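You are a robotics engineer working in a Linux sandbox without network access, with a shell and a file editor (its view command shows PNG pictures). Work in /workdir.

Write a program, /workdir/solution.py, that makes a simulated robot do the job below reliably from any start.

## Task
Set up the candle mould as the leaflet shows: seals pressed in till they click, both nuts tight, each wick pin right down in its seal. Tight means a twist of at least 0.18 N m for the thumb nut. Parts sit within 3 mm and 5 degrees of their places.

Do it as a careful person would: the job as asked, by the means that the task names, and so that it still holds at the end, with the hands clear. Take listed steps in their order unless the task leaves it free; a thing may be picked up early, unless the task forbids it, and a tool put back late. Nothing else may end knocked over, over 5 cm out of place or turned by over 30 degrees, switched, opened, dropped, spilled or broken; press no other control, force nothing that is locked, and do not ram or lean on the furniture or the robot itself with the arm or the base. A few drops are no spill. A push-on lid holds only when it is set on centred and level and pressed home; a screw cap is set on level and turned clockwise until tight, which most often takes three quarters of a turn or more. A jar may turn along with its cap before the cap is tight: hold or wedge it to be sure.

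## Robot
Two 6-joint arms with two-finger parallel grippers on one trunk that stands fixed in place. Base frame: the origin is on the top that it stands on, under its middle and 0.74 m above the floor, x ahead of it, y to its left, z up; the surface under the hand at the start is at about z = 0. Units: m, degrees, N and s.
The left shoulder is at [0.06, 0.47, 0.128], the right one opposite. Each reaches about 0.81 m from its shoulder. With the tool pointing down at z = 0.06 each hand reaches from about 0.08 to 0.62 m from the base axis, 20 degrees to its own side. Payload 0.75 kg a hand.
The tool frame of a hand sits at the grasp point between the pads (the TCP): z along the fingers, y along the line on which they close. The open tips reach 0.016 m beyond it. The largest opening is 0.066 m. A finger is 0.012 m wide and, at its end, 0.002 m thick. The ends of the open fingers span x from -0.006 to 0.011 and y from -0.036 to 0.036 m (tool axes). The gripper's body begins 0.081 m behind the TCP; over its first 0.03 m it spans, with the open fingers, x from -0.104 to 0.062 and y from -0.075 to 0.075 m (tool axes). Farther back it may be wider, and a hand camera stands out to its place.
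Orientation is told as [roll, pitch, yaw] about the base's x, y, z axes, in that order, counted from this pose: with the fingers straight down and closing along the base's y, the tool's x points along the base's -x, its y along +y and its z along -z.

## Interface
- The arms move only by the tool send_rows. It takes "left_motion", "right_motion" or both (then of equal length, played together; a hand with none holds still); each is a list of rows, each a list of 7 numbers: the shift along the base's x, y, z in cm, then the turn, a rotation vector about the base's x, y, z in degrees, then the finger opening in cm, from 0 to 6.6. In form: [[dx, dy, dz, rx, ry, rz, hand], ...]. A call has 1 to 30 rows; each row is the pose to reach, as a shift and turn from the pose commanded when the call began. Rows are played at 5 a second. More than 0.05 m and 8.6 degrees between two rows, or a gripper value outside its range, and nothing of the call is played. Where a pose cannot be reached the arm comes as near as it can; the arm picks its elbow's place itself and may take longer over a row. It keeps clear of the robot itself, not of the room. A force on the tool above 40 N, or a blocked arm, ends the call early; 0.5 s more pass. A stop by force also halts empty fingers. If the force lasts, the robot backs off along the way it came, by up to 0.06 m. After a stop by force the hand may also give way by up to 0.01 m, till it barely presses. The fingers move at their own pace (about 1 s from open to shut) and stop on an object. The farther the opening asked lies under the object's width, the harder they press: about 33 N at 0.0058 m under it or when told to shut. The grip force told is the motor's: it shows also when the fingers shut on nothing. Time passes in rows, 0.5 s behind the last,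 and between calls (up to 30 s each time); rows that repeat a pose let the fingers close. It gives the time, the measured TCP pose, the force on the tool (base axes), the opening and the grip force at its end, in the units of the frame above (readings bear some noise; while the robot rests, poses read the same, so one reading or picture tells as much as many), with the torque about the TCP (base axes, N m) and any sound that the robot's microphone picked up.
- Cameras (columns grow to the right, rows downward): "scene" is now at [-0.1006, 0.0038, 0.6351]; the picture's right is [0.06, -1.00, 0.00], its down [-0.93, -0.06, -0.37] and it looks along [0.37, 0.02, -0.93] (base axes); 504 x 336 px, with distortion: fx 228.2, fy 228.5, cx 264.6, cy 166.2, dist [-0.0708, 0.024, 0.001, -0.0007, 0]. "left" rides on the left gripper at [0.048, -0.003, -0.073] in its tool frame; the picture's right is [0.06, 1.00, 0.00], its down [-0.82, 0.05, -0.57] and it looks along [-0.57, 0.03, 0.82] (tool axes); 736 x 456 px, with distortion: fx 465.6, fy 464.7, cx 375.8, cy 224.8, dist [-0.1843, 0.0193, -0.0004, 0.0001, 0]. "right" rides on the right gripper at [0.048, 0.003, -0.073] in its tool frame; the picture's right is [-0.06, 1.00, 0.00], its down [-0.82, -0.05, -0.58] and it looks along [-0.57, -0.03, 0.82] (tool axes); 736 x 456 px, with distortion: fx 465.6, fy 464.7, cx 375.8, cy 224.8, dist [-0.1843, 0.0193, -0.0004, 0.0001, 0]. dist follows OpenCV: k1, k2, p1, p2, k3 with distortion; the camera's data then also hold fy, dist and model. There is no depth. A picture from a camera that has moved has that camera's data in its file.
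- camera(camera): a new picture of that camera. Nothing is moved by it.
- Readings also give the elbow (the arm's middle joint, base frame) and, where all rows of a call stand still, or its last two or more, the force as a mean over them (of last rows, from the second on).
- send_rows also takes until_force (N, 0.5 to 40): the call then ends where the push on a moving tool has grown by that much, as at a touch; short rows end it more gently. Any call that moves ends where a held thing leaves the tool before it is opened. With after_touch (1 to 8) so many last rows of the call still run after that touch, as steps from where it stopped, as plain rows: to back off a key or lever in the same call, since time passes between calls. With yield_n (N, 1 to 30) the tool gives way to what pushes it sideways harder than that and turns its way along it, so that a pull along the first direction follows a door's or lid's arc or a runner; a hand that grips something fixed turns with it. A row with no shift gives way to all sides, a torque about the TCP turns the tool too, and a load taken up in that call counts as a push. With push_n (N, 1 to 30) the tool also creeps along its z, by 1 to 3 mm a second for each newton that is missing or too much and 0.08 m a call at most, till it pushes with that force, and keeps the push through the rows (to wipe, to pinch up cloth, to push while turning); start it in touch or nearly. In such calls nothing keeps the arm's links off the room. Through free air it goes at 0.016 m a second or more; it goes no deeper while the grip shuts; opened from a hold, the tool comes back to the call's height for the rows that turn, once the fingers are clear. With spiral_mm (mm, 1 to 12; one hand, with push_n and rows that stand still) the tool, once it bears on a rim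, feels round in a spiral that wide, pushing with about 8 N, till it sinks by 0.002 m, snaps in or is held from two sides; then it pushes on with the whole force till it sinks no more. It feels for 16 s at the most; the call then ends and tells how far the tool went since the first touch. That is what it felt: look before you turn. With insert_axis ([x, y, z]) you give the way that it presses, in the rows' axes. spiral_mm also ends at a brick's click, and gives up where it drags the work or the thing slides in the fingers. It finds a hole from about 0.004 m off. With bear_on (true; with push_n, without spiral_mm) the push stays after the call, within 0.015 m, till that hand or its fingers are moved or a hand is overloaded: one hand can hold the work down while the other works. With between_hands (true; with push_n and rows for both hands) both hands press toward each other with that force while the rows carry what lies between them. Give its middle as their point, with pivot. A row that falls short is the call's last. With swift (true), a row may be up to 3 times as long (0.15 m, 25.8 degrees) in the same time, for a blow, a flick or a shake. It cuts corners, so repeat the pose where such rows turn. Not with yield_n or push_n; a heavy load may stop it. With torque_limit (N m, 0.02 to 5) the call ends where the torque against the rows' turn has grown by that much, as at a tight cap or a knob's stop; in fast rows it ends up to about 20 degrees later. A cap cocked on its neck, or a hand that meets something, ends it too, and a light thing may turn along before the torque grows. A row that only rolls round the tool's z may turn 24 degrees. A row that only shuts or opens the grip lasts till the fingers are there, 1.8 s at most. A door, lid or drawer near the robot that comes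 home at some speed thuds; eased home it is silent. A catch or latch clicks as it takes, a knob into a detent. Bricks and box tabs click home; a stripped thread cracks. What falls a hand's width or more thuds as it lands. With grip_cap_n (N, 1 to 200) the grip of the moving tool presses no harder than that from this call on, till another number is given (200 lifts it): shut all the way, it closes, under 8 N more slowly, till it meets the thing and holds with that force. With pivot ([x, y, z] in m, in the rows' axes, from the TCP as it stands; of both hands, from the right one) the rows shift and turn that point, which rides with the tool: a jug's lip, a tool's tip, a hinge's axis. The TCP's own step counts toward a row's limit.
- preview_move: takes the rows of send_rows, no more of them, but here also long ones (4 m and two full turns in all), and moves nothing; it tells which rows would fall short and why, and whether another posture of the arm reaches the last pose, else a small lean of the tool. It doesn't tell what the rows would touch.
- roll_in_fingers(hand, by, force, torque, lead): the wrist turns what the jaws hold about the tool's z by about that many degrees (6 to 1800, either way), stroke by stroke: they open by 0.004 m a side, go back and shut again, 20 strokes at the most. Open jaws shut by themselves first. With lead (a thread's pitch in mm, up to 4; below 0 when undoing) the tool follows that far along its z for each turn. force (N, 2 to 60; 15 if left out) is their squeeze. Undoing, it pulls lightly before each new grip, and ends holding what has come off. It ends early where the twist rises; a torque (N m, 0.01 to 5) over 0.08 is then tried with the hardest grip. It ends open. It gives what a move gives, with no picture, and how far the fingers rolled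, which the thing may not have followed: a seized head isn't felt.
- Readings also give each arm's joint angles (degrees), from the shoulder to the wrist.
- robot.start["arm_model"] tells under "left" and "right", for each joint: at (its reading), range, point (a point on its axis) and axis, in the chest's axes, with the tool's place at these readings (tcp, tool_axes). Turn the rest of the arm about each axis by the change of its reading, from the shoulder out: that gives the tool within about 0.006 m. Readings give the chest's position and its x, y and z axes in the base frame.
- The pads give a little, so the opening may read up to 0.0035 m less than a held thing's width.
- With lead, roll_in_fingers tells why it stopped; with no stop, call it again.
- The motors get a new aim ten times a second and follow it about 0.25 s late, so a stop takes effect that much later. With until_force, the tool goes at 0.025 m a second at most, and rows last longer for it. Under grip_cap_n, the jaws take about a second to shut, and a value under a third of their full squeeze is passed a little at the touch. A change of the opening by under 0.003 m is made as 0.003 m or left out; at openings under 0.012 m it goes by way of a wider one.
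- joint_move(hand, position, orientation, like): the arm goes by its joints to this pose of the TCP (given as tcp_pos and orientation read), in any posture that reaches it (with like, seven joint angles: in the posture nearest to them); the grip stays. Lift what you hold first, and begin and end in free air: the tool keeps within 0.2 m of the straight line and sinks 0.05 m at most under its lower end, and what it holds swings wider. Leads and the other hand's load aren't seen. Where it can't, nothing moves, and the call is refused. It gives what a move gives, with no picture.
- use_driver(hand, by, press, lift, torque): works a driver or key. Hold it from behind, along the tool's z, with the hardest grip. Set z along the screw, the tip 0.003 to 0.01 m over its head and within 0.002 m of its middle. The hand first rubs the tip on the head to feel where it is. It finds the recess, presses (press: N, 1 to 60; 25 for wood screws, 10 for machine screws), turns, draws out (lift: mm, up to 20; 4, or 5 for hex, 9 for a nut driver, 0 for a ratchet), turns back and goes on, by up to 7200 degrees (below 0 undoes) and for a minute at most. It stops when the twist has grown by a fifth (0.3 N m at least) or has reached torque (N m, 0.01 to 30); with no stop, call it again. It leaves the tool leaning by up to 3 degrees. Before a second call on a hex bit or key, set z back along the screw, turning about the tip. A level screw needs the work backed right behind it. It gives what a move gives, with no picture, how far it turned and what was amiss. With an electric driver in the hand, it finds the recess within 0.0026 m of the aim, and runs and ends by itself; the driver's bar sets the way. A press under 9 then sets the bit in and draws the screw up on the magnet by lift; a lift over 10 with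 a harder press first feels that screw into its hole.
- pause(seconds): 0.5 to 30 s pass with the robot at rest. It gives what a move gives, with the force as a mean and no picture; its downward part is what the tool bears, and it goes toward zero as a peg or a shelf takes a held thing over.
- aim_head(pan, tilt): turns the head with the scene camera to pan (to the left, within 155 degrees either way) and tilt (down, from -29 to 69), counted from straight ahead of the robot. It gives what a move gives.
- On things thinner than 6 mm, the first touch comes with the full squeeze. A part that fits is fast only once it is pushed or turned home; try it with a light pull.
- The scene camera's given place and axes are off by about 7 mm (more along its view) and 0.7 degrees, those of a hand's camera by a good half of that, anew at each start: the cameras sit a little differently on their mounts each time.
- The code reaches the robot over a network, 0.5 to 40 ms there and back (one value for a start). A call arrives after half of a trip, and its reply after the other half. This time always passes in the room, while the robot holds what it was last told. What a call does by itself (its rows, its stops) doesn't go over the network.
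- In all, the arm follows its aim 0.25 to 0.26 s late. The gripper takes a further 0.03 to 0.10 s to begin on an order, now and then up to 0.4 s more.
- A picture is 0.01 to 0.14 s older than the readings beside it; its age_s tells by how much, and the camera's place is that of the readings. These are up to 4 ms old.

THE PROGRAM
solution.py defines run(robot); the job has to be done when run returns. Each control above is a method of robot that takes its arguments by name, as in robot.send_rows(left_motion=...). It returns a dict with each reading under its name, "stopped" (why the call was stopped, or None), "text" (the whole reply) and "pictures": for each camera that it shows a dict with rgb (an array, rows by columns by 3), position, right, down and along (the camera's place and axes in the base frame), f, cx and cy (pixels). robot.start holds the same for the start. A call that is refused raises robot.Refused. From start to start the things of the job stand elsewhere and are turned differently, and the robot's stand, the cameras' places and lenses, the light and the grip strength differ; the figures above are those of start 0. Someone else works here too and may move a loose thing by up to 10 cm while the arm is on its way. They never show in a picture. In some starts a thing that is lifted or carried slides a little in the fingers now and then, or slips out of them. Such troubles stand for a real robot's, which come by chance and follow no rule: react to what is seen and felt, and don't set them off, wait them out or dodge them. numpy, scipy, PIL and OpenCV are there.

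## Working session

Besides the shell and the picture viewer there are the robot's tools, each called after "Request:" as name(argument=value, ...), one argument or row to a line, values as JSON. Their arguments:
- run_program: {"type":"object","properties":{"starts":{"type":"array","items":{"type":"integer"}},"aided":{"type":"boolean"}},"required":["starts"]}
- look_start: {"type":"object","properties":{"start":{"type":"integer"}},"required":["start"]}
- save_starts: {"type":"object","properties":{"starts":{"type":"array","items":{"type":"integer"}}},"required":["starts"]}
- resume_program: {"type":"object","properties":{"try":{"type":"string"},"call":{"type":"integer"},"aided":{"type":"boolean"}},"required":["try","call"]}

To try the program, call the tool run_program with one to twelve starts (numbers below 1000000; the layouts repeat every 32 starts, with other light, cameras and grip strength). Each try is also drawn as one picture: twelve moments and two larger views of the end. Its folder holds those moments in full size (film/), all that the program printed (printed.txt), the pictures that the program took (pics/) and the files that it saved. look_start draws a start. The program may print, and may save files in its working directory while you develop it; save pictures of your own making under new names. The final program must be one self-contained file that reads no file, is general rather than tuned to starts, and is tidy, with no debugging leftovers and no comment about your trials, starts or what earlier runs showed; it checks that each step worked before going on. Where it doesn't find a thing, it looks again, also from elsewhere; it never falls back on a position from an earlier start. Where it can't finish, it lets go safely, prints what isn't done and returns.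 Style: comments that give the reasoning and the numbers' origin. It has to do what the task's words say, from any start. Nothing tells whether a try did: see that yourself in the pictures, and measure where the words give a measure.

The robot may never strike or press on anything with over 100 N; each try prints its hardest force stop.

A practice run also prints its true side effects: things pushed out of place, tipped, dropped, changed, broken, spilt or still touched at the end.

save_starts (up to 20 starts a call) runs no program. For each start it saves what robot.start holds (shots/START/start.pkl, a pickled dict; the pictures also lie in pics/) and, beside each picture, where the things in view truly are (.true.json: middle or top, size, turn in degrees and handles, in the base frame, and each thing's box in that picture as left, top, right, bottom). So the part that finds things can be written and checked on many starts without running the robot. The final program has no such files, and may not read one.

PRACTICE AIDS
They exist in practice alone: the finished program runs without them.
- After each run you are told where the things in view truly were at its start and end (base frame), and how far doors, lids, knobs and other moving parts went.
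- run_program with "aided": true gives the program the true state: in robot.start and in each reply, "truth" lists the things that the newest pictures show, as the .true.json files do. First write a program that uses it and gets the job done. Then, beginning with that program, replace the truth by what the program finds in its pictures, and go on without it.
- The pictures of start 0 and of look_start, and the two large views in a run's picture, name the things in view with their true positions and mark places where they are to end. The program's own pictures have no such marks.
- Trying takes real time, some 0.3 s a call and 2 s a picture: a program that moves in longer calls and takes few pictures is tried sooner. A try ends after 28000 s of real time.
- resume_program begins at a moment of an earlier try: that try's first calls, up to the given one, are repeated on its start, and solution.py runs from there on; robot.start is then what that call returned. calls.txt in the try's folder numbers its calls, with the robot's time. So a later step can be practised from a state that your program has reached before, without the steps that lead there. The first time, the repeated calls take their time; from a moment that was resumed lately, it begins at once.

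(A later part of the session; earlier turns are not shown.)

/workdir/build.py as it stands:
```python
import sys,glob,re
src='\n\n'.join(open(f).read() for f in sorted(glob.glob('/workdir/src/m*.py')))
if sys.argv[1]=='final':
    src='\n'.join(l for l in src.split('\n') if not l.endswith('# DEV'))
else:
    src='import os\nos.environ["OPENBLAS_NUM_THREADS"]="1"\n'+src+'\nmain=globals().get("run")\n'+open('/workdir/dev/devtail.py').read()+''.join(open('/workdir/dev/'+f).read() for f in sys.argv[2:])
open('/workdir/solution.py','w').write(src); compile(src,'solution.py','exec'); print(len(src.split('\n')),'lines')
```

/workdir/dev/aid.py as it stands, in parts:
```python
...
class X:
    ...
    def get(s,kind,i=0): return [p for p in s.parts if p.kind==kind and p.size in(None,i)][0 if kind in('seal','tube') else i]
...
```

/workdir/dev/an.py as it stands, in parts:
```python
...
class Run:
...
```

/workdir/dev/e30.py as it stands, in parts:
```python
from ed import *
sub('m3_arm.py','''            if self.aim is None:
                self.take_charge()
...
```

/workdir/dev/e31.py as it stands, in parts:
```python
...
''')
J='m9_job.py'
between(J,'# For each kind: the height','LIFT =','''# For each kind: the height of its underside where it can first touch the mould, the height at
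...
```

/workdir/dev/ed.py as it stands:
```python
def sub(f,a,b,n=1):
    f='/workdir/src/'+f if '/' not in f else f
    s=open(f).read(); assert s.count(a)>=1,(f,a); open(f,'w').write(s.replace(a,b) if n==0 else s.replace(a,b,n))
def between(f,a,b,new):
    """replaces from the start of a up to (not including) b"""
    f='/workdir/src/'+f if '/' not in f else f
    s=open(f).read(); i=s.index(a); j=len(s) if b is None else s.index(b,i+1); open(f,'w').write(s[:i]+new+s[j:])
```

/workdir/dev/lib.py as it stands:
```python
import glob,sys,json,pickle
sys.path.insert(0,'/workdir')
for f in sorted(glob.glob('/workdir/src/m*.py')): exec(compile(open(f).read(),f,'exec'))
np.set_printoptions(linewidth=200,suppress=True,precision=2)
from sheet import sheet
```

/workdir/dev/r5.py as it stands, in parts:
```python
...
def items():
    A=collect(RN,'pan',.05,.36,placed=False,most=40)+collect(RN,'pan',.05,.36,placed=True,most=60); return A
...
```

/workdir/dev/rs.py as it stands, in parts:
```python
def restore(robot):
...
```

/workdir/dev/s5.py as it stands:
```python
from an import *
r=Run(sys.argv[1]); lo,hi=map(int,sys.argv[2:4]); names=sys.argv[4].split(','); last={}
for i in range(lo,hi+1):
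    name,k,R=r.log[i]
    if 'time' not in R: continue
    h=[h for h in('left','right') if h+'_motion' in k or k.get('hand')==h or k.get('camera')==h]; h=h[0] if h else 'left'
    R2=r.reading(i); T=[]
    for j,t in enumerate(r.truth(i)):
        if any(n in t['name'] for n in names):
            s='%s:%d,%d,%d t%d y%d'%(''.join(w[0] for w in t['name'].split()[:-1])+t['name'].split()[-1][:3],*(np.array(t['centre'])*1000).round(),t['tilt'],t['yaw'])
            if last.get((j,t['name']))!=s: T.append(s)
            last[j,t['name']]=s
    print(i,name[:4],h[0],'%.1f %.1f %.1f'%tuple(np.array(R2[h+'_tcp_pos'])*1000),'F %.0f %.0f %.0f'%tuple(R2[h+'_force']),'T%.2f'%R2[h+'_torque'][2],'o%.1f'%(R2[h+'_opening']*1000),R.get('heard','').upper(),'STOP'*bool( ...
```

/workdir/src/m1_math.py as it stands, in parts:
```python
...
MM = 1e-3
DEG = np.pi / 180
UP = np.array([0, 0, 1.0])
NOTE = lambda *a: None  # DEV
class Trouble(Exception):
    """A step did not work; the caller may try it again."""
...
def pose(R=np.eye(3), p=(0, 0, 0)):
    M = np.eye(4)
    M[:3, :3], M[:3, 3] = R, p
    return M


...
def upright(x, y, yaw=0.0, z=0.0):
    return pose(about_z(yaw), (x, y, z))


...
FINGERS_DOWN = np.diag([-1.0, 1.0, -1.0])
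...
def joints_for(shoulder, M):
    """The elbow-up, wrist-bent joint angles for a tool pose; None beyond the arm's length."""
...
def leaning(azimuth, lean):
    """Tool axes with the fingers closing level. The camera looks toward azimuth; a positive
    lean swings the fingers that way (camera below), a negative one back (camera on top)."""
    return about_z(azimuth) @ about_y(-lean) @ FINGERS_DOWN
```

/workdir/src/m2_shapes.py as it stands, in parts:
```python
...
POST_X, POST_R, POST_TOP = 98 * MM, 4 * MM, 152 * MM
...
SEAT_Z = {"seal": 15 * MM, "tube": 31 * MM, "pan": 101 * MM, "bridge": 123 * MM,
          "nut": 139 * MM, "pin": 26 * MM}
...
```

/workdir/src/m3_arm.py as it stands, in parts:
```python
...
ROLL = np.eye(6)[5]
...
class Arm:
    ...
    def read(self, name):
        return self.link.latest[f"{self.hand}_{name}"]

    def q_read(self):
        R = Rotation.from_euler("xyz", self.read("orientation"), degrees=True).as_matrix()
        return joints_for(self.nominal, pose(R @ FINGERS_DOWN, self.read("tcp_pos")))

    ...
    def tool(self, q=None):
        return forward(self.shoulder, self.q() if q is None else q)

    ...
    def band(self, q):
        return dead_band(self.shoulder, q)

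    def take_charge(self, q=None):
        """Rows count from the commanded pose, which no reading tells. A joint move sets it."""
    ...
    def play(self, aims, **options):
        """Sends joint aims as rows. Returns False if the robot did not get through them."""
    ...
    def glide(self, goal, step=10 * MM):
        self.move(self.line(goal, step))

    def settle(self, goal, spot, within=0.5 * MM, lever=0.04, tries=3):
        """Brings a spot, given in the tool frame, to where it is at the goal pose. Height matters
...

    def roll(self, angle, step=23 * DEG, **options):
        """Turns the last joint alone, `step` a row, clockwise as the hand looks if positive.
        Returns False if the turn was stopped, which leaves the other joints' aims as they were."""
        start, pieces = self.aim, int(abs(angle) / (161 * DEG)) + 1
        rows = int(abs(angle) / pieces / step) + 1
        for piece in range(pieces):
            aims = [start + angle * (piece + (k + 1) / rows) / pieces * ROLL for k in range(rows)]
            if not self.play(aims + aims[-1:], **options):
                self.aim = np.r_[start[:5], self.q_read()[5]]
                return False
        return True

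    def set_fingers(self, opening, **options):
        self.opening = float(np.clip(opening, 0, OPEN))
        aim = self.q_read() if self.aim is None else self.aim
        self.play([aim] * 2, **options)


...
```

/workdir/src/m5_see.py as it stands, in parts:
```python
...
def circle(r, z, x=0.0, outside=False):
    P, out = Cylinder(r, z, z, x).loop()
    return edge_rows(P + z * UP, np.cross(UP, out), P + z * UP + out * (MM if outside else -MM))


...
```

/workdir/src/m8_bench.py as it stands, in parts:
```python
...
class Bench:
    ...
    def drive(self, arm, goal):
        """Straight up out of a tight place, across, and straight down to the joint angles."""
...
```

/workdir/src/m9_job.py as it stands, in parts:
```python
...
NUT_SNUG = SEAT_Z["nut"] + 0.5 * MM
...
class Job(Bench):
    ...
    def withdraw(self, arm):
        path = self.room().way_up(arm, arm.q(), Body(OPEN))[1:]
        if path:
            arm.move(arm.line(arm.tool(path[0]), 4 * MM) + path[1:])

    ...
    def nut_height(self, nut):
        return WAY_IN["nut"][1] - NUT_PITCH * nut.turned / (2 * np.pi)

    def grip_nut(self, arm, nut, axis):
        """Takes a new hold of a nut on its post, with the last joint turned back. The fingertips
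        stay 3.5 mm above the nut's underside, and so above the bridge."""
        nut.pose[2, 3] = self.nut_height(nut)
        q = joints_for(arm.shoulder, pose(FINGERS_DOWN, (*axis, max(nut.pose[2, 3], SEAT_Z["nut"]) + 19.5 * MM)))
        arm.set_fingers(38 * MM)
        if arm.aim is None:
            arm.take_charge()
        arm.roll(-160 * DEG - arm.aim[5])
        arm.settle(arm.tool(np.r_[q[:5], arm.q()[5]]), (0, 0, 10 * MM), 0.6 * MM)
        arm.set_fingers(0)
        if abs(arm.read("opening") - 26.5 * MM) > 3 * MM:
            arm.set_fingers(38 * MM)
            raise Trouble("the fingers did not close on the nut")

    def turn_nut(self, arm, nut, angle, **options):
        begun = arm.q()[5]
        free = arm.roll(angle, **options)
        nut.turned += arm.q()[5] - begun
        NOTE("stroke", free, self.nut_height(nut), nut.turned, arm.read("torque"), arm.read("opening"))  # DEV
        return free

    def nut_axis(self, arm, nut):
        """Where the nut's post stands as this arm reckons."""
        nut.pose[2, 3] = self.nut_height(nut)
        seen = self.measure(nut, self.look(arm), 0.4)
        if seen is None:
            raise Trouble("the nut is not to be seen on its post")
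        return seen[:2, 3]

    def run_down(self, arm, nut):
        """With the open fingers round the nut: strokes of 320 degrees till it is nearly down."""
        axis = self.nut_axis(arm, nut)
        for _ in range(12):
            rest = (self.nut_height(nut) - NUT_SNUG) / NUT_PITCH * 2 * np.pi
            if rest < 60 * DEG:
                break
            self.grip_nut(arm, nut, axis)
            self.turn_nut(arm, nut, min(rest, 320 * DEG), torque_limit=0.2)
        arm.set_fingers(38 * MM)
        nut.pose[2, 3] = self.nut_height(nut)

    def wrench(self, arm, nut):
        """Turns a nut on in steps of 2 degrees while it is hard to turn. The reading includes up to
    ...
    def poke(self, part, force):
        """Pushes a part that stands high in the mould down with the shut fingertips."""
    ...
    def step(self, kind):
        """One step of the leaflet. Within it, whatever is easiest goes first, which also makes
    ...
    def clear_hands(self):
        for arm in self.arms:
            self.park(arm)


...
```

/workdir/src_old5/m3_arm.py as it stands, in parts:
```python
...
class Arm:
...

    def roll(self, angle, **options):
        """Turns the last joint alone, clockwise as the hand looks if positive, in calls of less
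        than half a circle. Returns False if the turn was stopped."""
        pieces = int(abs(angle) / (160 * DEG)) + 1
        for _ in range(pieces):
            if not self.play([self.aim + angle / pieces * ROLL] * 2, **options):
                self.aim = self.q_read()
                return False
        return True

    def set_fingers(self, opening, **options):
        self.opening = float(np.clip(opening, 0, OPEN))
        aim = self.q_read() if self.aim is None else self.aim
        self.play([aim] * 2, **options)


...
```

```bash
cd /workdir/dev && python3 s5.py 029_start12 150 287 nut,base | cut -c1-150
```

```text
150 send l 303.8 67.0 165.9 F 1 -4 -2 T0.08 o26.8   tnut:305,-128,148 t0 y138 | tnut:305,68,151 t0 y-17 | mbas:305,-30,76 t0 y-90
151 send l 304.3 67.2 166.4 F 1 -3 -6 T0.02 o37.6   
152 send l 304.6 67.5 170.0 F -2 2 -6 T-0.03 o37.6   
153 send l 305.7 66.0 169.4 F 8 -14 3 T-0.02 o37.6   
154 send l 304.7 67.2 165.0 F 6 -10 3 T-0.02 o37.6   
155 send l 303.6 66.6 164.9 F 8 -11 2 T0.00 o26.8   tnut:305,68,151 t0 y-16
156 send l 303.6 67.8 164.3 F 0 -0 -0 T0.03 o26.8   tnut:305,68,150 t0 y-176
157 send l 303.9 66.8 164.0 F 9 -15 4 T0.05 o26.8   tnut:305,68,150 t0 y24
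158 send l 303.9 66.8 164.1 F 7 -10 1 T0.03 o38.0   
159 send l 303.4 67.9 166.1 F 0 -1 -1 T0.01 o38.0   
160 send l 304.2 67.1 166.0 F 6 -11 4 T0.01 o38.0   
161 send l 304.0 67.9 162.2 F 6 -11 2 T-0.01 o38.0   
162 send l 305.6 66.8 163.5 F 0 -2 -3 T-0.01 o38.0   
163 send l 304.9 68.2 162.3 F 5 -6 0 T0.02 o38.0   
164 send l 303.3 67.7 162.2 F 6 -10 0 T0.01 o26.4   tnut:305,68,150 t0 y25
165 send l 303.5 66.7 161.9 F -4 6 -6 T0.05 o26.4   tnut:305,68,149 t0 y-135
166 send l 303.1 67.4 161.5 F 4 -7 -1 T0.07 o26.4   tnut:305,68,149 t0 y65
167 send l 302.7 68.1 160.2 F 4 -8 -0 T0.01 o38.4   
168 send l 302.7 69.4 160.7 F 1 -1 -3 T0.00 o38.4   
169 send l 302.7 69.5 161.1 F 1 1 -3 T-0.04 o38.4   
170 send l 305.7 66.9 161.9 F -7 10 -2 T0.02 o38.4   
171 send l 304.8 67.2 162.1 F -6 9 -4 T0.02 o38.4   
172 send l 303.7 66.5 162.3 F 0 -1 5 T0.03 o26.8   tnut:305,68,149 t0 y66
173 send l 303.4 67.5 161.5 F -6 9 0 T0.03 o26.8   tnut:305,68,148 t0 y-83
174 send l 304.3 67.0 161.1 F -1 2 1 T0.06 o26.8   tnut:305,68,148 t0 y128
175 send l 304.2 66.9 161.1 F -1 0 1 T0.02 o38.0   
176 send l 304.7 67.0 180.1 F 2 -3 -5 T-0.03 o38.0   
177 send l 373.1 336.8 292.4 F 10 -4 4 T0.01 o38.0   
178 send l 302.9 472.7 321.1 F 8 -0 5 T-0.03 o38.0   
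180 send r 297.8 -121.4 185.9 F 1 2 6 T0.03 o44.0   
182 send r 297.6 -122.4 161.4 F 2 3 4 T0.00 o44.0   tnut:305,-128,148 t0 y138 | tnut:305,68,148 t0 y128 | mbas:305,-30,76 t0 y-90
183 send r 297.6 -122.5 161.2 F -0 0 3 T-0.04 o38.0   
184 send r 298.8 -123.1 160.4 F 1 4 4 T0.01 o38.0   
185 send r 297.7 -122.0 161.9 F -4 -7 -3 T0.00 o38.0   
186 send r 298.0 -122.3 162.0 F -4 -8 0 T-0.04 o26.4   tnut:305,-128,148 t0 y139
187 send r 298.2 -121.5 161.8 F 0 1 -0 T0.06 o26.4   tnut:305,-128,147 t0 y39
188 send r 298.9 -121.4 161.7 F 4 3 0 T0.09 o26.4   tnut:305,-128,147 t0 y-21
189 send r 299.1 -122.3 161.3 F 4 4 2 T0.10 o26.4   tnut:305,-128,147 t0 y-121
190 send r 298.2 -122.0 160.8 F 2 1 1 T0.28 o26.4 POP  tnut:305,-128,147 t0 y-178
191 send r 297.7 -121.5 161.1 F -1 -2 -0 T0.09 o38.4   tnut:305,-128,147 t0 y-179
192 send r 297.1 -121.1 161.2 F -2 -3 -2 T-0.01 o38.4   
193 send r 297.3 -120.6 161.3 F 1 1 1 T-0.01 o38.4   
194 send r 297.9 -122.3 160.3 F 9 13 2 T0.05 o38.4   
195 send r 297.8 -122.5 160.1 F 8 11 -0 T0.06 o26.8   tnut:305,-128,147 t0 y-178
196 send r 297.6 -122.5 159.9 F 2 4 4 T-0.24 o26.8  STOP tnut:305,-128,147 t0 y179
197 send r 297.6 -122.5 159.9 F 2 2 2 T0.07 o26.8   
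198 send r 297.6 -122.6 159.9 F 1 1 0 T0.13 o26.8   tnut:305,-128,147 t0 y177
199 send r 297.6 -122.6 159.9 F 2 2 2 T0.22 o26.8   tnut:305,-128,146 t0 y176
200 send r 297.6 -122.5 159.8 F 2 3 3 T0.26 o26.8   tnut:305,-128,146 t0 y175
201 send r 297.6 -122.6 159.8 F -1 -2 -1 T0.21 o27.2   tnut:305,-128,146 t0 y173
202 send r 297.6 -122.6 159.8 F -2 -1 -0 T0.26 o26.8   tnut:305,-128,146 t0 y172
203 send r 297.5 -122.5 159.8 F 3 2 -0 T0.21 o26.8   tnut:305,-128,146 t0 y170
204 send r 297.8 -122.6 159.8 F -1 -1 -0 T0.22 o26.8   tnut:305,-128,146 t0 y169
205 send r 297.7 -122.6 159.8 F 2 2 -0 T0.21 o26.8   
206 send r 297.7 -122.6 159.8 F 2 2 1 T0.24 o26.8   tnut:305,-128,146 t0 y168
207 send r 297.6 -122.6 159.8 F -1 -1 -0 T0.09 o26.8   
208 send r 297.4 -122.5 159.7 F 1 1 -0 T0.13 o26.4   
209 send r 297.4 -122.6 159.7 F 3 1 -0 T0.08 o26.4   
210 send r 297.4 -122.6 159.7 F 2 2 1 T0.17 o26.4   
211 send r 297.4 -122.6 159.7 F -3 -5 -1 T0.17 o26.4   tnut:305,-128,146 t0 y167
212 send r 297.4 -122.6 159.6 F 1 -1 -0 T0.26 o26.4   tnut:305,-128,146 t0 y166
213 send r 297.5 -122.6 159.6 F -2 -3 -1 T0.24 o26.4   tnut:305,-128,146 t0 y165
214 send r 297.5 -122.6 159.6 F -0 -2 0 T0.30 o26.4   tnut:305,-128,146 t0 y163
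215 send r 297.5 -122.6 159.5 F 2 3 2 T0.28 o26.4   tnut:304,-128,146 t0 y161
216 send r 297.5 -122.6 159.5 F -0 -1 0 T0.32 o26.4   tnut:304,-128,146 t0 y160
217 send r 297.6 -122.6 159.5 F -1 -1 -1 T0.30 o26.4   tnut:304,-128,146 t0 y158 | tnut:305,68,148 t0 y129
218 send r 297.6 -122.6 159.5 F 4 3 2 T0.30 o26.4   tnut:304,-128,146 t0 y156
219 send r 297.6 -122.6 159.4 F 2 2 2 T0.33 o26.4   tnut:304,-128,146 t0 y154
220 send r 297.6 -122.7 159.4 F -2 -2 -0 T-0.10 o26.4   tnut:304,-128,146 t0 y155
221 send r 297.7 -122.7 159.4 F -1 -1 -1 T-0.02 o38.4   
222 send r 297.7 -121.7 173.7 F 0 -0 -7 T-0.04 o38.4   
223 send r 352.5 -377.1 285.6 F 10 4 4 T-0.02 o38.4   
224 send r 308.7 -463.0 314.8 F 7 0 4 T-0.02 o38.4   
226 send l 303.4 67.6 187.0 F 7 -13 4 T0.00 o44.0   
228 send l 303.9 66.6 160.7 F 2 -1 4 T-0.02 o44.0   
229 send l 303.9 66.9 157.3 F 3 -4 4 T-0.03 o38.0   
230 send l 303.5 66.1 154.0 F 6 -10 2 T0.01 o38.0   
231 send l 304.3 67.0 159.7 F 3 -5 -4 T0.01 o38.0   
232 send l 304.3 66.5 162.5 F 1 -0 -6 T0.03 o38.0   
233 send l 302.4 67.4 159.4 F 9 -14 2 T-0.01 o38.0   
234 send l 303.6 67.9 158.8 F 10 -15 1 T-0.03 o26.8   
235 send l 303.6 68.0 158.7 F -1 3 -0 T-0.03 o26.8 POP STOP tnut:305,68,148 t0 y128
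236 send l 303.6 68.0 158.7 F -3 3 -0 T0.05 o26.8 SNAP  tnut:305,68,148 t0 y126
237 send l 303.7 68.1 158.7 F -2 4 0 T0.06 o26.8   tnut:305,68,148 t0 y124
238 send l 303.8 68.1 158.7 F 3 -3 2 T0.08 o26.8   tnut:305,68,148 t0 y122
239 send l 303.8 68.1 158.7 F -4 4 0 T0.04 o26.8   tnut:305,68,148 t0 y121
240 send l 303.8 68.1 158.7 F 2 -3 2 T0.05 o26.8   tnut:305,68,148 t0 y119
241 send l 304.5 66.5 158.1 F 9 -15 6 T0.16 o26.4   tnut:304,-128,146 t0 y156 | tnut:305,68,147 t0 y32
242 send l 303.9 66.3 157.5 F -2 3 -1 T-0.17 o26.4  STOP tnut:304,-128,146 t0 y157 | tnut:305,68,147 t0 y-5
243 send l 303.9 66.3 157.5 F -2 2 -1 T0.11 o26.4   tnut:304,-128,146 t0 y158
244 send l 303.9 66.3 157.4 F 2 -5 2 T0.19 o26.4   tnut:305,68,147 t0 y-6
245 send l 303.9 66.3 157.4 F 3 -4 3 T0.24 o26.4   tnut:305,68,147 t0 y-8
246 send l 303.9 66.3 157.4 F -2 2 1 T0.23 o26.4   tnut:305,68,147 t0 y-10
247 send l 303.9 66.3 157.4 F -2 2 -0 T0.26 o26.4   tnut:305,68,147 t0 y-12
248 send l 303.9 66.3 157.4 F -3 3 1 T0.28 o26.4   tnut:304,-128,146 t0 y159 | tnut:305,68,147 t0 y-14
249 send l 303.8 66.3 157.4 F 2 -4 1 T0.23 o26.4   tnut:305,68,147 t0 y-16
250 send l 303.8 66.3 157.3 F 2 -4 2 T0.31 o26.4   tnut:305,68,147 t0 y-18
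251 send l 303.8 66.3 157.3 F 2 -4 2 T0.27 o26.4   tnut:305,68,147 t0 y-19
252 send l 303.8 66.3 157.3 F 2 -4 3 T0.26 o26.4   tnut:304,-128,146 t0 y160 | tnut:305,68,147 t0 y-21
253 send l 303.8 66.3 157.3 F 1 -4 1 T0.32 o26.4   tnut:305,68,147 t0 y-23
254 send l 303.7 66.3 157.3 F 2 -4 2 T0.26 o26.4   tnut:305,68,147 t0 y-25
255 send l 303.7 66.4 157.3 F 2 -4 0 T0.30 o26.4   tnut:305,68,147 t0 y-27
256 send l 303.7 66.4 157.2 F -7 10 -0 T0.29 o26.4   tnut:304,-128,146 t0 y161 | tnut:305,68,147 t0 y-29
257 send l 303.7 66.4 157.3 F -2 1 -1 T0.27 o26.4   tnut:305,68,147 t0 y-31
258 send l 303.7 66.4 157.2 F -2 3 -0 T0.34 o26.4   tnut:305,68,147 t0 y-33
259 send l 303.7 66.4 157.3 F -4 8 -0 T-0.09 o26.4   tnut:304,-128,147 t0 y161
260 send l 303.2 65.7 157.3 F 2 -4 3 T-0.02 o38.4   tnut:304,-128,146 t0 y161
261 send l 304.3 64.4 159.8 F 2 -3 -6 T-0.01 o38.4   
262 send l 303.7 470.9 313.2 F 8 -0 4 T-0.07 o38.4   
264 send r 298.9 -119.7 178.2 F 2 2 4 T0.03 o44.0   
266 send r 298.2 -121.6 159.5 F 7 8 3 T0.01 o44.0   
267 send r 298.4 -121.4 157.9 F 7 10 2 T0.06 o38.4   
268 send r 296.7 -123.0 159.3 F -3 -4 -2 T-0.02 o38.4   
269 send r 297.9 -123.4 161.9 F -3 -5 -4 T0.03 o38.4   
270 send r 297.6 -122.7 162.5 F -1 -3 -1 T-0.01 o38.4   
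271 send r 297.3 -122.6 162.5 F -4 -6 -0 T-0.04 o26.8   tnut:304,-128,146 t0 y162 | tnut:305,68,147 t0 y-32
272 send r 297.4 -122.5 162.6 F 0 2 -0 T-0.25 o26.4  STOP tnut:304,-128,146 t0 y161
273 send r 297.3 -122.5 162.6 F 2 1 2 T0.10 o26.4   tnut:304,-128,146 t0 y162
274 send r 297.3 -122.5 162.6 F 4 4 2 T0.27 o26.4   tnut:304,-128,146 t0 y161
275 send r 297.3 -122.5 162.5 F 0 -0 0 T0.33 o26.4   tnut:305,68,147 t0 y-31
276 send r 297.2 -122.5 162.5 F 2 4 2 T-0.19 o26.4   mbas:304,-30,76 t0 y-90
277 send r 297.2 -122.4 162.5 F -1 -1 -1 T-0.02 o38.4   
278 send r 297.3 -123.8 176.4 F -0 1 -4 T-0.02 o38.4   
279 send r 356.9 -338.0 273.5 F 10 4 3 T-0.03 o38.4   
280 send r 308.3 -462.6 314.3 F 8 0 4 T0.02 o38.4   
282 send l 304.8 66.0 179.3 F 6 -11 4 T-0.01 o44.0   
284 send l 305.2 65.1 151.7 F 1 -2 5 T0.01 o44.0   
285 send l 305.2 65.4 150.1 F -7 10 -2 T-0.02 o38.4   
286 send l 273.5 43.2 152.8 F -7 -4 0 T-0.82 o37.6   tnut:305,68,147 t0 y-34
287 send l 271.8 45.7 153.9 F 1 -0 1 T0.02 o38.4  STOP tnut:292,-125,146 t0 y158 | tnut:306,71,147 t0 y-38 | mbas:299,-27,76 t0 y-94
```

```bash
cd /workdir/dev && python3 - <<'E'
from ds import *
r=Run('029_start12')
for i in (196,235,242,272): print(i,r.log[i][2]['stopped'])
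for i in (229,230,231,285,286,287):
    k=r.log[i][1]; print(i); print(np.array(k['left_motion'])[[0,1,2,3,-1][:len(k['left_motion'])]]) ; print(r.log[i][2]['left_joint angles'],r.log[i][2]['left_orientation'])
print(r.log[284][2]['left_joint angles'])
E
```

```text
196 stopped in row 3 (right hand): the torque grew by the amount asked; the commanded pose is now the measured one
235 stopped in row 3 (left hand): the torque grew by the amount asked; the commanded pose is now the measured one
242 stopped in row 10 (left hand): the torque grew by the amount asked; the commanded pose is now the measured one
272 stopped in row 3 (right hand): the torque grew by the amount asked; the commanded pose is now the measured one
229
[[0.  0.  0.  0.  0.  0.  3.8]
 [0.  0.  0.  0.  0.  0.  3.8]]
[58.5, 23.3, 0.0, 71.0, 0.8, 86.1, -0.1] [-0.8, 0.4, -58.5]
230
[[  0.     0.     0.     0.13   0.52  22.79   3.8 ]
 [  0.     0.     0.     0.26   1.05  45.58   3.8 ]
 [  0.     0.     0.     0.39   1.57  68.37   3.8 ]
 [  0.     0.     0.     0.52   2.1   91.16   3.8 ]
 [  0.     0.     0.     0.91   3.67 159.52   3.8 ]]
[58.4, 23.3, 0.0, 71.7, 1.2, 85.2, 159.0] [1.2, 0.2, 100.8]
231
[[ 0.01  0.    0.37 -0.36 -0.35 -1.52  3.8 ]
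 [ 0.03  0.01  0.74 -0.7  -0.56  1.46  3.8 ]
 [ 0.04  0.02  1.1  -1.05 -0.97 -1.56  3.8 ]
 [ 0.05  0.03  1.47 -1.41 -1.16  1.42  3.8 ]
 [ 0.05  0.03  1.47 -1.4  -1.22 -0.08  3.8 ]]
[58.4, 22.7, 0.0, 71.6, 0.9, 85.2, 159.5] [0.7, 0.7, 101.2]
285
[[0.  0.  0.  0.  0.  0.  3.8]
 [0.  0.  0.  0.  0.  0.  3.8]]
[58.4, 23.0, 0.0, 73.0, 0.9, 83.3, 1.2] [-0.9, -0.8, -57.0]
286
[[  0.     0.     0.     0.14   0.53  22.81   3.8 ]
 [  0.     0.     0.     0.27   1.06  45.63   3.8 ]
 [  0.     0.     0.     0.41   1.58  68.44   3.8 ]
 [  0.     0.     0.     0.55   2.11  91.26   3.8 ]
 [  0.     0.     0.     0.95   3.7  159.7    3.8 ]]
[62.4, 23.9, 0.0, 71.0, 2.5, 84.5, 156.1] [2.1, 1.5, 94.0]
287
[[ 0.74  0.61  0.19  0.18 -0.43 -0.55  3.8 ]
 [ 1.46  1.23  0.38  0.44 -0.64  3.39  3.8 ]
 [ 2.16  1.86  0.56  0.63 -1.14  1.34  3.8 ]
 [ 2.85  2.51  0.75  0.88 -1.34  5.28  3.8 ]
 [ 2.85  2.51  0.75  0.87 -1.41  3.79  3.8 ]]
[62.5, 23.8, 0.0, 71.0, 2.4, 85.3, 157.8] [2.3, 0.8, 95.6]
[58.4, 22.8, 0.0, 73.0, 0.9, 83.1, 1.3]
```

```bash
cd /workdir && cat > dev/e32.py <<'E'
from ed import *
between('m3_arm.py','    def roll(self','    def set_fingers','''    def roll(self, angle, **options):
        """Turns the last joint alone, clockwise as the hand looks if positive, in calls of less
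        than half a circle. The other joints are aimed at the middles of their dead bands, or the
        roll would shake them on. Returns False if the turn was stopped."""
        if self.aim is None:
            self.take_charge()
        start, pieces = np.r_[(self.q_read() + self.band(self.q()).mean(0))[:5], self.aim[5]], int(abs(angle) / (161 * DEG)) + 1
        first = [start + np.clip(angle, -6 * DEG, 6 * DEG) * ROLL] * bool(abs(angle) > 6 * DEG)
        for piece in range(pieces):
            if not self.play(first * (piece == 0) + [start + angle * (piece + 1) / pieces * ROLL] * 2, **options):
                self.take_charge()
                return False
        return True

''')
J='m9_job.py'
between(J,'    def grip_nut(self','    def turn_nut','''    def grip_nut(self, arm, nut, axis, roll):
        """Takes a new hold of a nut on its post, with the last joint turned back to `roll`. The
        fingertips stay 3.5 mm above the nut's underside, and so above the bridge."""
        nut.pose[2, 3] = self.nut_height(nut)
        q = joints_for(arm.shoulder, pose(FINGERS_DOWN, (*axis, max(nut.pose[2, 3], SEAT_Z["nut"]) + 19.5 * MM)))
        arm.set_fingers(38 * MM)
        arm.settle(arm.tool(np.r_[q[:5], arm.q()[5]]), (0, 0, 10 * MM), 0.8 * MM + 0.3 * (nut.pose[2, 3] - SEAT_Z["nut"]))
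        arm.roll(roll - arm.q_read()[5])
        arm.settle(arm.tool(np.r_[q[:5], arm.q()[5]]), (0, 0, 10 * MM), 0.6 * MM)
        arm.set_fingers(0)
        if abs(arm.read("opening") - 26.5 * MM) > 3 * MM:
            arm.set_fingers(38 * MM)
            raise Trouble("the fingers did not close on the nut")

''')
sub(J,'self.grip_nut(arm, nut, axis)\n            self.turn_nut(arm, nut, min','self.grip_nut(arm, nut, axis, -160 * DEG)\n            self.turn_nut(arm, nut, min')
E
cd dev && python3 e32.py && python3 mk.py 029_start12 178; cat mk.py | head -5
```

```text
# mk.py RUN CALL : state for resume
from ds import *
r=Run(sys.argv[1]); call=int(sys.argv[2]); cal=[n for n in r.notes if n[1]=='calibration'][-1]; G=r.gauge()
S={'cal':cal[3],'base0':cal[4],'G':G}
n=[n for n in r.notes if n[1]=='view' and n[2]=='scene' and n[0]>cal[0]][0]; p=r.log[n[0]][2]['pictures']['scene']Traceback (most recent call last):
  File "/workdir/dev/mk.py", line 5, in <module>
    n=[n for n in r.notes if n[1]=='view' and n[2]=='scene' and n[0]>cal[0]][0]; p=r.log[n[0]][2]['pictures']['scene']
      ~~~~~~~~~~~~~~~~~~~~~~~~~~~~~~~~~~~~~~~~~~~~~~~~~~~~~~~~~~~~~~~~~~~~~~^^^
IndexError: list index out of range
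```

```bash
cd /workdir && head -3 runs/029_start12/calls.txt; wc -l runs/029_start12/calls.txt; sed -n '445,456p' runs/029_start12/calls.txt; cd dev; python3 - <<'E'
from an import *
r=Run('029_start12'); print([(i,r.log[i][0],r.log[i][2].get('time')) for i in range(175,182)])
E
```

```text
1 0.8 s joint_move
2 1.6 s joint_move
3 4.2 s send_rows
560 runs/029_start12/calls.txt
445 805.6 s send_rows
446 807.7 s send_rows
447 809.8 s send_rows
448 810.9 s send_rows
449 812.5 s send_rows
450 817.2 s send_rows
451 820.4 s send_rows
452 820.4 s preview_move
453 823.6 s send_rows
454 823.6 s camera
455 825.5 s send_rows
456 826.6 s send_rows
[(175, 'send_rows', 810.9), (176, 'send_rows', 812.5), (177, 'send_rows', 817.2), (178, 'send_rows', 820.4), (179, 'preview_move', None), (180, 'send_rows', 823.6), (181, 'camera', None)]
```

```bash
cd /workdir && cat > dev/e33.py <<'E'
from ed import *
J='m9_job.py'
between(J,'    def wrench(self','    def poke(self','''    def straddle(self, arm, nut):
        """Brings a hand's open fingers round a nut, its bulky side turned from the other post.
        Returns the nut's axis and the range of roll that keeps that side away."""
        outward = nut.pose[:2, 3] - self.base.pose[:2, 3]
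        tool = pose(leaning(np.arctan2(outward[1], outward[0]), 0), nut.pose[:3, 3] + 45 * MM * UP)
        q = joints_for(arm.shoulder, tool)
        rolls = np.clip(q[5] + np.array([-100, 100]) * DEG, -160 * DEG, 160 * DEG)
        arm.opening = 44 * MM
        self.drive(arm, np.r_[q[:5], np.clip(q[5], *rolls)])
        axis = self.nut_axis(arm, nut)
        arm.glide(pose(arm.tool()[:3, :3], (*axis, SEAT_Z["nut"] + 23 * MM)), 5 * MM)
        self.grip_nut(arm, nut, axis, rolls[0])
        return axis, rolls

    def tighten_nuts(self, levels=(0.12, 0.18, 0.24, 0.3)):
        """Each hand takes a nut, and they turn by turns, each up to the same twist, so that the
        stack stays level."""
        nuts = dict(zip(self.arms, sorted((p for p in self.kit if p.kind == "nut"), key=lambda p: -p.pose[1, 3])))
        holds = {arm: self.straddle(arm, nut) for arm, nut in nuts.items()}
        for level in levels:
            slack = list(self.arms)
            while slack:
                for arm in list(slack):
                    axis, rolls = holds[arm]
                    if arm.q()[5] > rolls[1]:
                        arm.roll(arm.q_read()[5] - arm.aim[5])
                        self.grip_nut(arm, nuts[arm], axis, rolls[0])
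                    self.turn_nut(arm, nuts[arm], (6 if level < 0.15 else 2) * DEG)
                    if arm.read("torque")[2] > level:
                        slack.remove(arm)
                    if self.nut_height(nuts[arm]) < SEAT_Z["nut"] - 2 * MM:
                        raise Trouble("a nut does not get tight")
            NOTE("level", level)  # DEV

    def leave_nuts(self):
        for arm in self.arms:
            # The twist is taken off the wrist before the fingers open.
            arm.roll(arm.q_read()[5] - arm.aim[5])
            arm.set_fingers(38 * MM)
        for arm in self.arms:
            self.withdraw(arm)

''')
between(J,'    def tighten_nuts(self):','    def clear_hands','')
E
cd dev && python3 e33.py && cat > x13.py <<'E'

def main(robot):
    job=restore(robot)
    for a in job.arms: a.take_charge()
    for n,x in zip([p for p in job.kit if p.kind=='nut'],(-POST_X,POST_X)):
        n.pose=job.base.pose@upright(x,0,0,NUT_SNUG); n.placed=True; n.turned=2016*DEG
    job.tighten_nuts()
    job.leave_nuts()
    for n in job.kit:
        if n.kind=='nut': n.pose[2,3]=SEAT_Z['nut']
    job.step('pin')
    job.clear_hands()
E
cd .. && python3 build.py dev rs.py x13.py
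```

```text
2258 lines
```

Request:
resume_program(
  try="029_start12",
  call=451,
  aided=true,
)

```text
start 12: the program ran to its end; ended at 1271 s after 288 calls; force stops 0; side effects: none; picture: runs/030_start12/film.png
truly, at the start (base frame, m): small mould tube middle [0.152, 0.257, 0.038], turned 94.0 degrees; medium mould tube middle [0.219, 0.308, 0.038], turned -25.0 degrees; large mould tube middle [0.539, 0.387, 0.038], turned 29.0 degrees; pouring pan middle [0.424, -0.014, 0.011], turned -81.0 degrees; wick bridge middle [0.386, -0.294, 0.008], turned -97.0 degrees; wick pin middle [0.436, 0.285, 0.072], turned -90.0 degrees; wick pin middle [0.436, 0.24, 0.072], turned -90.0 degrees; wick pin middle [0.436, 0.195, 0.072], turned -90.0 degrees; small seal middle [0.175, 0.171, 0.014], turned 71.0 degrees; medium seal middle [0.443, 0.378, 0.014], turned 157.0 degrees; large seal middle [0.356, 0.164, 0.014], turned -80.0 degrees; thumb nut middle [0.331, -0.224, 0.008], turned -95.0 degrees; thumb nut middle [0.537, -0.264, 0.008], turned -35.0 degrees; mould base middle [0.305, -0.03, 0.076], turned -90.0 degrees; mould leaflet middle [0.597, 0.044, 0.133], turned -86.0 degrees
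truly, at the end (base frame, m): small mould tube middle [0.306, 0.026, 0.068], turned 89.0 degrees; medium mould tube middle [0.305, -0.023, 0.069], turned -115.0 degrees; large mould tube middle [0.305, -0.079, 0.069], turned -55.0 degrees; pouring pan middle [0.305, -0.03, 0.112], turned -90.0 degrees; wick bridge middle [0.306, -0.029, 0.131], turned -90.0 degrees; wick pin middle [0.307, 0.025, 0.1], turned -44.0 degrees; wick pin middle [0.305, -0.022, 0.092], turned 109.0 degrees; wick pin middle [0.305, -0.08, 0.092], turned 129.0 degrees; small seal middle [0.306, 0.026, 0.028], turned 11.0 degrees; medium seal middle [0.305, -0.023, 0.029], turned 73.0 degrees; large seal middle [0.305, -0.08, 0.029], turned -140.0 degrees; thumb nut middle [0.305, -0.128, 0.147], turned -49.0 degrees; thumb nut middle [0.306, 0.068, 0.147], turned -55.0 degrees; mould base middle [0.305, -0.03, 0.076], turned -90.0 degrees; grooved post middle [0.255, -0.561, 0.055], turned 90.0 degrees; amber pane middle [0.385, -0.56, 0.044], turned 0.0 degrees
  [239] heard pop
pin: the pin does not sit right
  [251] stopped in row 9 (right hand): the held thing left the tool; the commanded pose is now the measured one
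pin: the right arm was stopped
Traceback (most recent call last):
  File "solution.py", line 2129, in install
    self.take(part, plan.pick)
    ~~~~~~~~~^^^^^^^^^^^^^^^^^
  File "solution.py", line 1813, in take
    arm.glide(raised(tool, LIFT), 6 * MM)
    ~~~~~~~~~^^^^^^^^^^^^^^^^^^^^^^^^^^^^
  File "solution.py", line 652, in glide
    self.move(self.line(goal, step))
    ~~~~~~~~~^^^^^^^^^^^^^^^^^^^^^^^
  File "solution.py", line 623, in move
    raise Trouble(f"the {self.hand} arm was stopped")
<run_path>.Trouble: the right arm was stopped

During handling of the above exception, another exception occurred:

Traceback (most recent call last):
  File "solution.py", line 2225, in run
    try: main(rec)
         ~~~~^^^^^
  File "solution.py", line 2256, in main
    job.step('pin')
    ~~~~~~~~^^^^^^^
  File "solution.py", line 2174, in step
    self.install(*self.easiest(jobs))
    ~~~~~~~~~~~~^^^^^^^^^^^^^^^^^^^^^
  File "solution.py", line 2148, in install
    self.recover()
    ~~~~~~~~~~~~^^
  File "solution.py", line 2116, in recover
    self.find_again(part)
    ~~~~~~~~~~~~~~~^^^^^^
  File "solution.py", line 1617, in find_again
    self.find([part], [view for view in views if view], self.area | near)
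    ~~~~~~~~~^^^^^^^^^^^^^^^^^^^^^^^^^^^^^^^^^^^^^^^^^^^^^^^^^^^^^^^^^^^^
  File "solution.py", line 1603, in find
    raise Lost(f"not found: {', '.join(missing)}")
<run_path>.Lost: not found: pin
real 1390 cpu 34 calls 289
```

```bash
cd /workdir/dev && python3 s5.py 030_start12 3 140 nut,mould\ base | cut -c1-130 | awk '{print}' | sed 's/ send//' 
```

```text
3 l 301.5 67.4 191.2 F 6 -9 4 T0.00 o44.0   tnut:305,-128,148 t0 y138 | tnut:305,68,148 t0 y128 | mbas:305,-30,76 t0 y-90
5 l 303.3 67.3 162.6 F 1 -1 4 T0.00 o44.0   
6 l 303.7 67.4 162.4 F 1 -1 5 T0.01 o38.0   
7 l 302.4 66.8 158.6 F -1 2 4 T0.04 o38.0   
8 l 303.9 65.8 160.9 F -6 9 -3 T-0.01 o38.0   
9 l 303.9 65.4 160.9 F 3 -5 1 T-0.03 o38.0   
10 l 304.1 67.2 160.9 F -4 5 -4 T0.00 o38.0   
11 l 303.5 65.3 160.7 F -4 5 -4 T0.03 o38.0   
12 l 304.2 67.3 160.7 F -2 3 -3 T-0.01 o38.0   
13 l 303.7 67.0 160.7 F -2 2 -0 T0.01 o26.8   tnut:305,68,148 t0 y129
14 r 297.0 -121.7 186.3 F 1 2 5 T0.04 o44.0   
16 r 298.3 -121.4 164.7 F 1 1 4 T0.03 o44.0   
17 r 298.2 -122.2 162.2 F -3 -5 -0 T-0.03 o38.0   
18 r 298.1 -122.4 162.3 F -1 -2 -1 T-0.03 o38.0   
19 r 298.6 -121.4 163.3 F -3 -4 -2 T0.05 o38.0   
20 r 299.7 -121.8 163.4 F -3 -4 -1 T-0.02 o26.4   tnut:305,-128,148 t0 y142
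21 l 303.6 66.9 160.7 F 6 -10 7 T0.01 o26.8   tnut:305,68,148 t0 y123
22 r 299.7 -121.9 163.4 F 2 3 -0 T0.08 o26.4   tnut:305,-128,148 t0 y136
23 l 303.6 66.9 160.7 F 4 -5 3 T0.06 o26.8   tnut:305,68,148 t0 y117
24 r 299.7 -122.0 163.4 F 3 3 1 T0.05 o26.4   tnut:305,-128,148 t0 y130
25 l 303.5 66.9 160.7 F 4 -5 4 T0.04 o26.8   tnut:305,68,148 t0 y111
26 r 299.7 -122.1 163.4 F 4 4 2 T0.08 o26.4   tnut:305,-128,148 t0 y124
27 l 303.5 66.9 160.6 F 6 -10 6 T0.06 o26.8   tnut:305,68,147 t0 y105
28 r 299.7 -122.3 163.3 F 0 0 -0 T0.05 o26.4   tnut:305,-128,148 t0 y118
29 l 303.5 66.9 160.6 F 4 -5 2 T0.03 o26.8   tnut:305,68,147 t0 y99
30 r 299.7 -122.3 163.2 F 3 6 1 T0.08 o26.4   tnut:305,-128,148 t0 y112
31 l 303.4 66.9 160.6 F 3 -4 3 T0.05 o26.8   tnut:305,68,147 t0 y93
32 r 299.6 -122.4 163.2 F 1 -1 -1 T0.02 o26.4   tnut:305,-128,147 t0 y106
33 l 303.4 67.0 160.6 F 3 -4 3 T0.05 o26.8   tnut:305,68,147 t0 y87
34 r 299.5 -122.5 163.2 F 1 1 0 T0.02 o26.4   tnut:305,-128,147 t0 y100
35 l 303.4 67.0 160.6 F 3 -4 3 T0.02 o26.8   tnut:305,68,147 t0 y81
36 r 299.4 -122.6 163.1 F -1 -3 0 T0.01 o26.4   tnut:305,-128,147 t0 y94
37 l 303.4 67.0 160.6 F 3 -4 3 T0.01 o26.8   tnut:305,68,147 t0 y75
38 r 299.4 -122.7 163.1 F 0 -0 -0 T0.08 o26.4   tnut:305,-128,147 t0 y88
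39 l 303.4 67.1 160.5 F 6 -10 6 T0.02 o26.8   tnut:305,68,147 t0 y69
40 r 299.3 -122.8 163.1 F 0 -1 -0 T0.02 o26.4   tnut:305,-128,147 t0 y82
41 l 303.3 67.1 160.5 F 7 -11 6 T0.03 o26.8   tnut:305,68,147 t0 y63
42 r 299.2 -122.8 163.1 F 1 1 0 T0.04 o26.4   tnut:305,-128,147 t0 y77
43 l 303.3 67.1 160.5 F 3 -5 3 T0.02 o26.8   tnut:305,68,147 t0 y57
44 r 298.8 -123.0 163.2 F 4 5 1 T0.07 o26.4   tnut:305,-128,147 t0 y70
45 l 303.3 67.2 160.5 F 6 -9 5 T0.02 o26.8   tnut:305,68,147 t0 y51
46 r 298.7 -123.0 163.1 F 1 1 0 T0.03 o26.4   tnut:305,-128,147 t0 y64
47 l 303.3 67.2 160.4 F 6 -11 6 T0.03 o26.8   tnut:305,68,147 t0 y45
48 r 298.6 -123.1 163.1 F 2 1 0 T0.05 o26.4   tnut:305,-128,147 t0 y59
49 l 303.3 67.3 160.4 F -6 11 -2 T0.05 o26.8   tnut:305,68,147 t0 y39
50 r 298.5 -123.1 163.1 F 4 5 2 T0.05 o26.4   tnut:305,-128,147 t0 y53
51 l 303.3 67.3 160.4 F -5 7 -0 T0.08 o26.8   tnut:305,68,147 t0 y33
52 r 298.5 -123.2 163.1 F 1 3 -0 T0.06 o26.4   tnut:305,-128,147 t0 y47
53 l 303.3 67.3 160.4 F 3 -6 4 T0.07 o26.8   tnut:305,68,147 t0 y27
54 r 298.4 -123.2 163.1 F 0 1 -0 T0.03 o26.4   tnut:305,-128,147 t0 y40
55 l 303.3 67.4 160.4 F -7 10 -2 T0.05 o26.8   tnut:305,68,147 t0 y21
56 r 298.3 -123.2 163.1 F 0 2 -0 T0.04 o26.4   tnut:305,-128,147 t0 y35
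57 l 303.3 67.4 160.4 F -5 8 0 T0.03 o26.8   tnut:305,-128,147 t0 y34 | tnut:305,68,147 t0 y15
58 r 298.1 -123.1 163.0 F 3 3 1 T0.10 o26.4   tnut:305,-128,147 t0 y28
59 l 303.3 67.4 160.4 F -4 7 0 T0.06 o26.8   
60 l 303.3 67.7 160.3 F -4 6 -3 T0.04 o38.0   
61 l 303.5 66.1 160.7 F -2 4 -3 T0.04 o38.0   
62 l 303.8 65.4 160.8 F 2 -4 2 T0.01 o38.0   
63 l 303.4 67.3 159.4 F -0 -1 -0 T0.00 o38.0   
64 l 303.7 66.4 161.4 F -3 3 -2 T0.04 o38.0   
65 l 303.7 66.3 161.5 F -2 3 1 T-0.03 o26.4   tnut:305,68,147 t0 y16
66 l 303.6 66.2 161.4 F 1 -3 0 T0.05 o26.4   tnut:305,68,147 t0 y11
67 r 298.1 -123.2 163.1 F 2 2 -1 T0.10 o26.4   
68 r 298.0 -123.2 162.8 F -1 -2 -3 T-0.05 o38.4   
69 r 298.3 -122.2 162.5 F 0 1 0 T0.04 o38.4   
70 r 298.4 -122.8 162.4 F 2 2 1 T0.00 o38.4   
71 r 298.0 -121.9 162.5 F 1 1 1 T0.05 o38.4   
72 r 298.0 -122.1 162.5 F 1 0 1 T-0.02 o26.4   
73 r 298.0 -122.1 162.5 F -1 -2 -3 T0.04 o26.4   tnut:305,-128,147 t0 y22
74 l 303.5 66.2 161.4 F -2 5 -0 T0.04 o26.4   tnut:305,68,147 t0 y5
75 r 298.0 -122.0 162.5 F -0 1 -3 T0.07 o26.4   tnut:305,-128,147 t0 y16
76 l 303.4 66.2 161.4 F -3 3 -1 T0.05 o26.4   tnut:305,68,147 t0 y-1
77 r 298.0 -121.9 162.5 F -0 -2 -2 T0.02 o26.4   tnut:305,-128,147 t0 y10
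78 l 303.3 66.2 161.4 F -2 4 -0 T0.03 o26.4   tnut:305,68,147 t0 y-7
79 r 297.9 -121.9 162.5 F 0 0 -1 T0.05 o26.4   tnut:305,-128,147 t0 y4
80 l 303.1 66.0 161.4 F -3 4 1 T0.06 o26.4   tnut:305,68,147 t0 y-12
81 r 297.9 -121.8 162.4 F -2 -2 -4 T0.08 o26.4   tnut:305,-128,147 t0 y-2
82 l 302.9 65.9 161.4 F -2 4 -0 T0.10 o26.4   tnut:305,68,147 t0 y-16
83 r 298.0 -121.7 162.4 F 2 1 -1 T0.10 o26.4   tnut:305,-128,147 t0 y-8 | tnut:305,68,147 t0 y-17
84 l 302.7 65.9 161.4 F -5 8 0 T0.12 o26.4   tnut:305,68,147 t0 y-22
85 r 298.0 -121.7 162.4 F -1 -2 -4 T0.06 o26.4   tnut:305,-128,147 t0 y-13
86 l 302.6 66.0 161.4 F -2 3 1 T0.13 o26.4   tnut:305,-128,147 t0 y-14 | tnut:305,68,147 t0 y-28
87 r 298.0 -121.7 162.4 F -3 -4 -5 T0.14 o26.4   tnut:305,-128,147 t0 y-19
88 l 302.4 66.1 161.3 F -0 1 -0 T0.17 o26.4   tnut:305,68,147 t0 y-29
89 r 298.0 -121.6 162.4 F 2 1 -1 T0.12 o26.4   tnut:305,-128,147 t0 y-21
90 l 302.3 66.1 161.3 F -1 3 -0 T0.15 o26.4   tnut:305,68,147 t0 y-31
91 r 298.0 -121.6 162.4 F -3 -4 -4 T0.13 o26.4   tnut:305,-128,147 t0 y-23
92 l 302.3 66.2 161.3 F -6 9 -1 T0.13 o26.4   tnut:305,-128,147 t0 y-24 | tnut:305,68,147 t0 y-33
93 r 298.0 -121.6 162.4 F -1 -3 -4 T0.17 o26.4   tnut:305,-128,147 t0 y-25 | tnut:305,68,147 t0 y-34
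94 l 302.3 66.2 161.3 F 3 -5 2 T0.19 o26.4   tnut:305,-128,147 t0 y-26 | tnut:305,68,147 t0 y-35
95 r 298.0 -121.6 162.4 F -1 -3 -4 T0.16 o26.4   tnut:305,-128,147 t0 y-27
96 r 298.1 -121.6 162.4 F -1 -3 -2 T0.17 o26.4   tnut:305,-128,147 t0 y-29
97 r 298.1 -121.5 162.4 F 1 2 -0 T0.23 o26.4   tnut:305,-128,147 t0 y-31
98 l 302.2 66.2 161.3 F 3 -4 1 T0.17 o26.4   tnut:305,68,147 t0 y-37
99 r 298.1 -121.5 162.3 F -2 -3 -3 T0.11 o26.4   tnut:305,-128,147 t0 y-33
100 l 302.2 66.2 161.3 F 2 -4 2 T0.15 o26.4   tnut:305,68,147 t0 y-39
101 r 298.1 -121.5 162.4 F 2 2 -2 T0.23 o26.4   tnut:305,-128,147 t0 y-35
102 l 302.1 66.2 161.3 F 3 -6 1 T0.20 o26.4   tnut:305,68,147 t0 y-40
103 r 298.1 -121.5 162.3 F 2 2 -1 T0.22 o26.4   tnut:305,-128,147 t0 y-37 | tnut:305,68,147 t0 y-41
104 l 302.0 66.2 161.3 F -0 2 -0 T0.23 o26.4   tnut:305,68,147 t0 y-42
105 r 298.1 -121.5 162.3 F -0 -3 -3 T0.21 o26.4   tnut:305,-128,147 t0 y-39
106 l 301.9 66.2 161.2 F 2 -5 2 T0.23 o26.4   tnut:305,68,147 t0 y-43
107 r 298.1 -121.5 162.3 F 2 2 -1 T0.23 o26.4   tnut:305,-128,147 t0 y-41 | tnut:305,68,147 t0 y-44
108 l 301.9 66.3 161.2 F 3 -4 1 T0.21 o26.4   tnut:305,68,147 t0 y-45
109 r 298.1 -121.5 162.3 F -1 -3 -3 T0.21 o26.4   tnut:305,-128,147 t0 y-43
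110 l 301.7 66.2 161.3 F 3 -5 1 T0.24 o26.4   tnut:305,68,147 t0 y-47
111 r 298.1 -121.4 162.3 F -1 -2 -4 T0.27 o26.4   tnut:305,-128,147 t0 y-45
112 l 301.7 66.3 161.3 F 3 -4 2 T0.25 o26.4   tnut:305,68,147 t0 y-48
113 l 301.7 66.3 161.3 F 3 -6 1 T0.27 o26.4   tnut:305,68,147 t0 y-50
114 r 298.2 -121.4 162.3 F -1 -4 -3 T0.22 o26.4   tnut:305,-128,147 t0 y-46
115 l 301.7 66.4 161.3 F 3 -7 2 T0.26 o26.4   tnut:305,-128,147 t0 y-47 | tnut:305,68,147 t0 y-52
116 r 298.2 -121.4 162.3 F 1 1 -1 T0.31 o26.4   tnut:305,-128,147 t0 y-48
117 l 301.8 66.4 161.3 F -0 2 1 T0.26 o26.4   tnut:305,-128,147 t0 y-49 | tnut:305,68,147 t0 y-53
118 l 301.8 66.5 161.3 F -1 1 0 T0.32 o26.4   tnut:305,68,147 t0 y-55
119 l 301.8 66.5 161.3 F -5 8 -1 T-0.04 o26.4   
120 l 301.6 66.6 161.3 F -3 8 -5 T-0.06 o38.4   
121 r 298.2 -121.4 162.3 F -1 -2 -4 T0.02 o26.4   
122 r 298.0 -121.6 162.4 F -1 -3 -3 T-0.03 o38.4   
123 l 301.5 66.4 181.1 F 3 -6 -4 T0.03 o38.4   
124 r 298.3 -121.2 181.4 F 2 1 -7 T0.02 o38.4   
125 r 309.7 -463.9 320.9 F 7 1 5 T-0.03 o38.4   
138 l 397.4 177.6 203.8 F 6 -13 0 T0.29 o30.4   mbas:305,-30,76 t0 y-90
139 l 426.7 192.7 169.7 F 0 -1 4 T0.36 o30.4   
```

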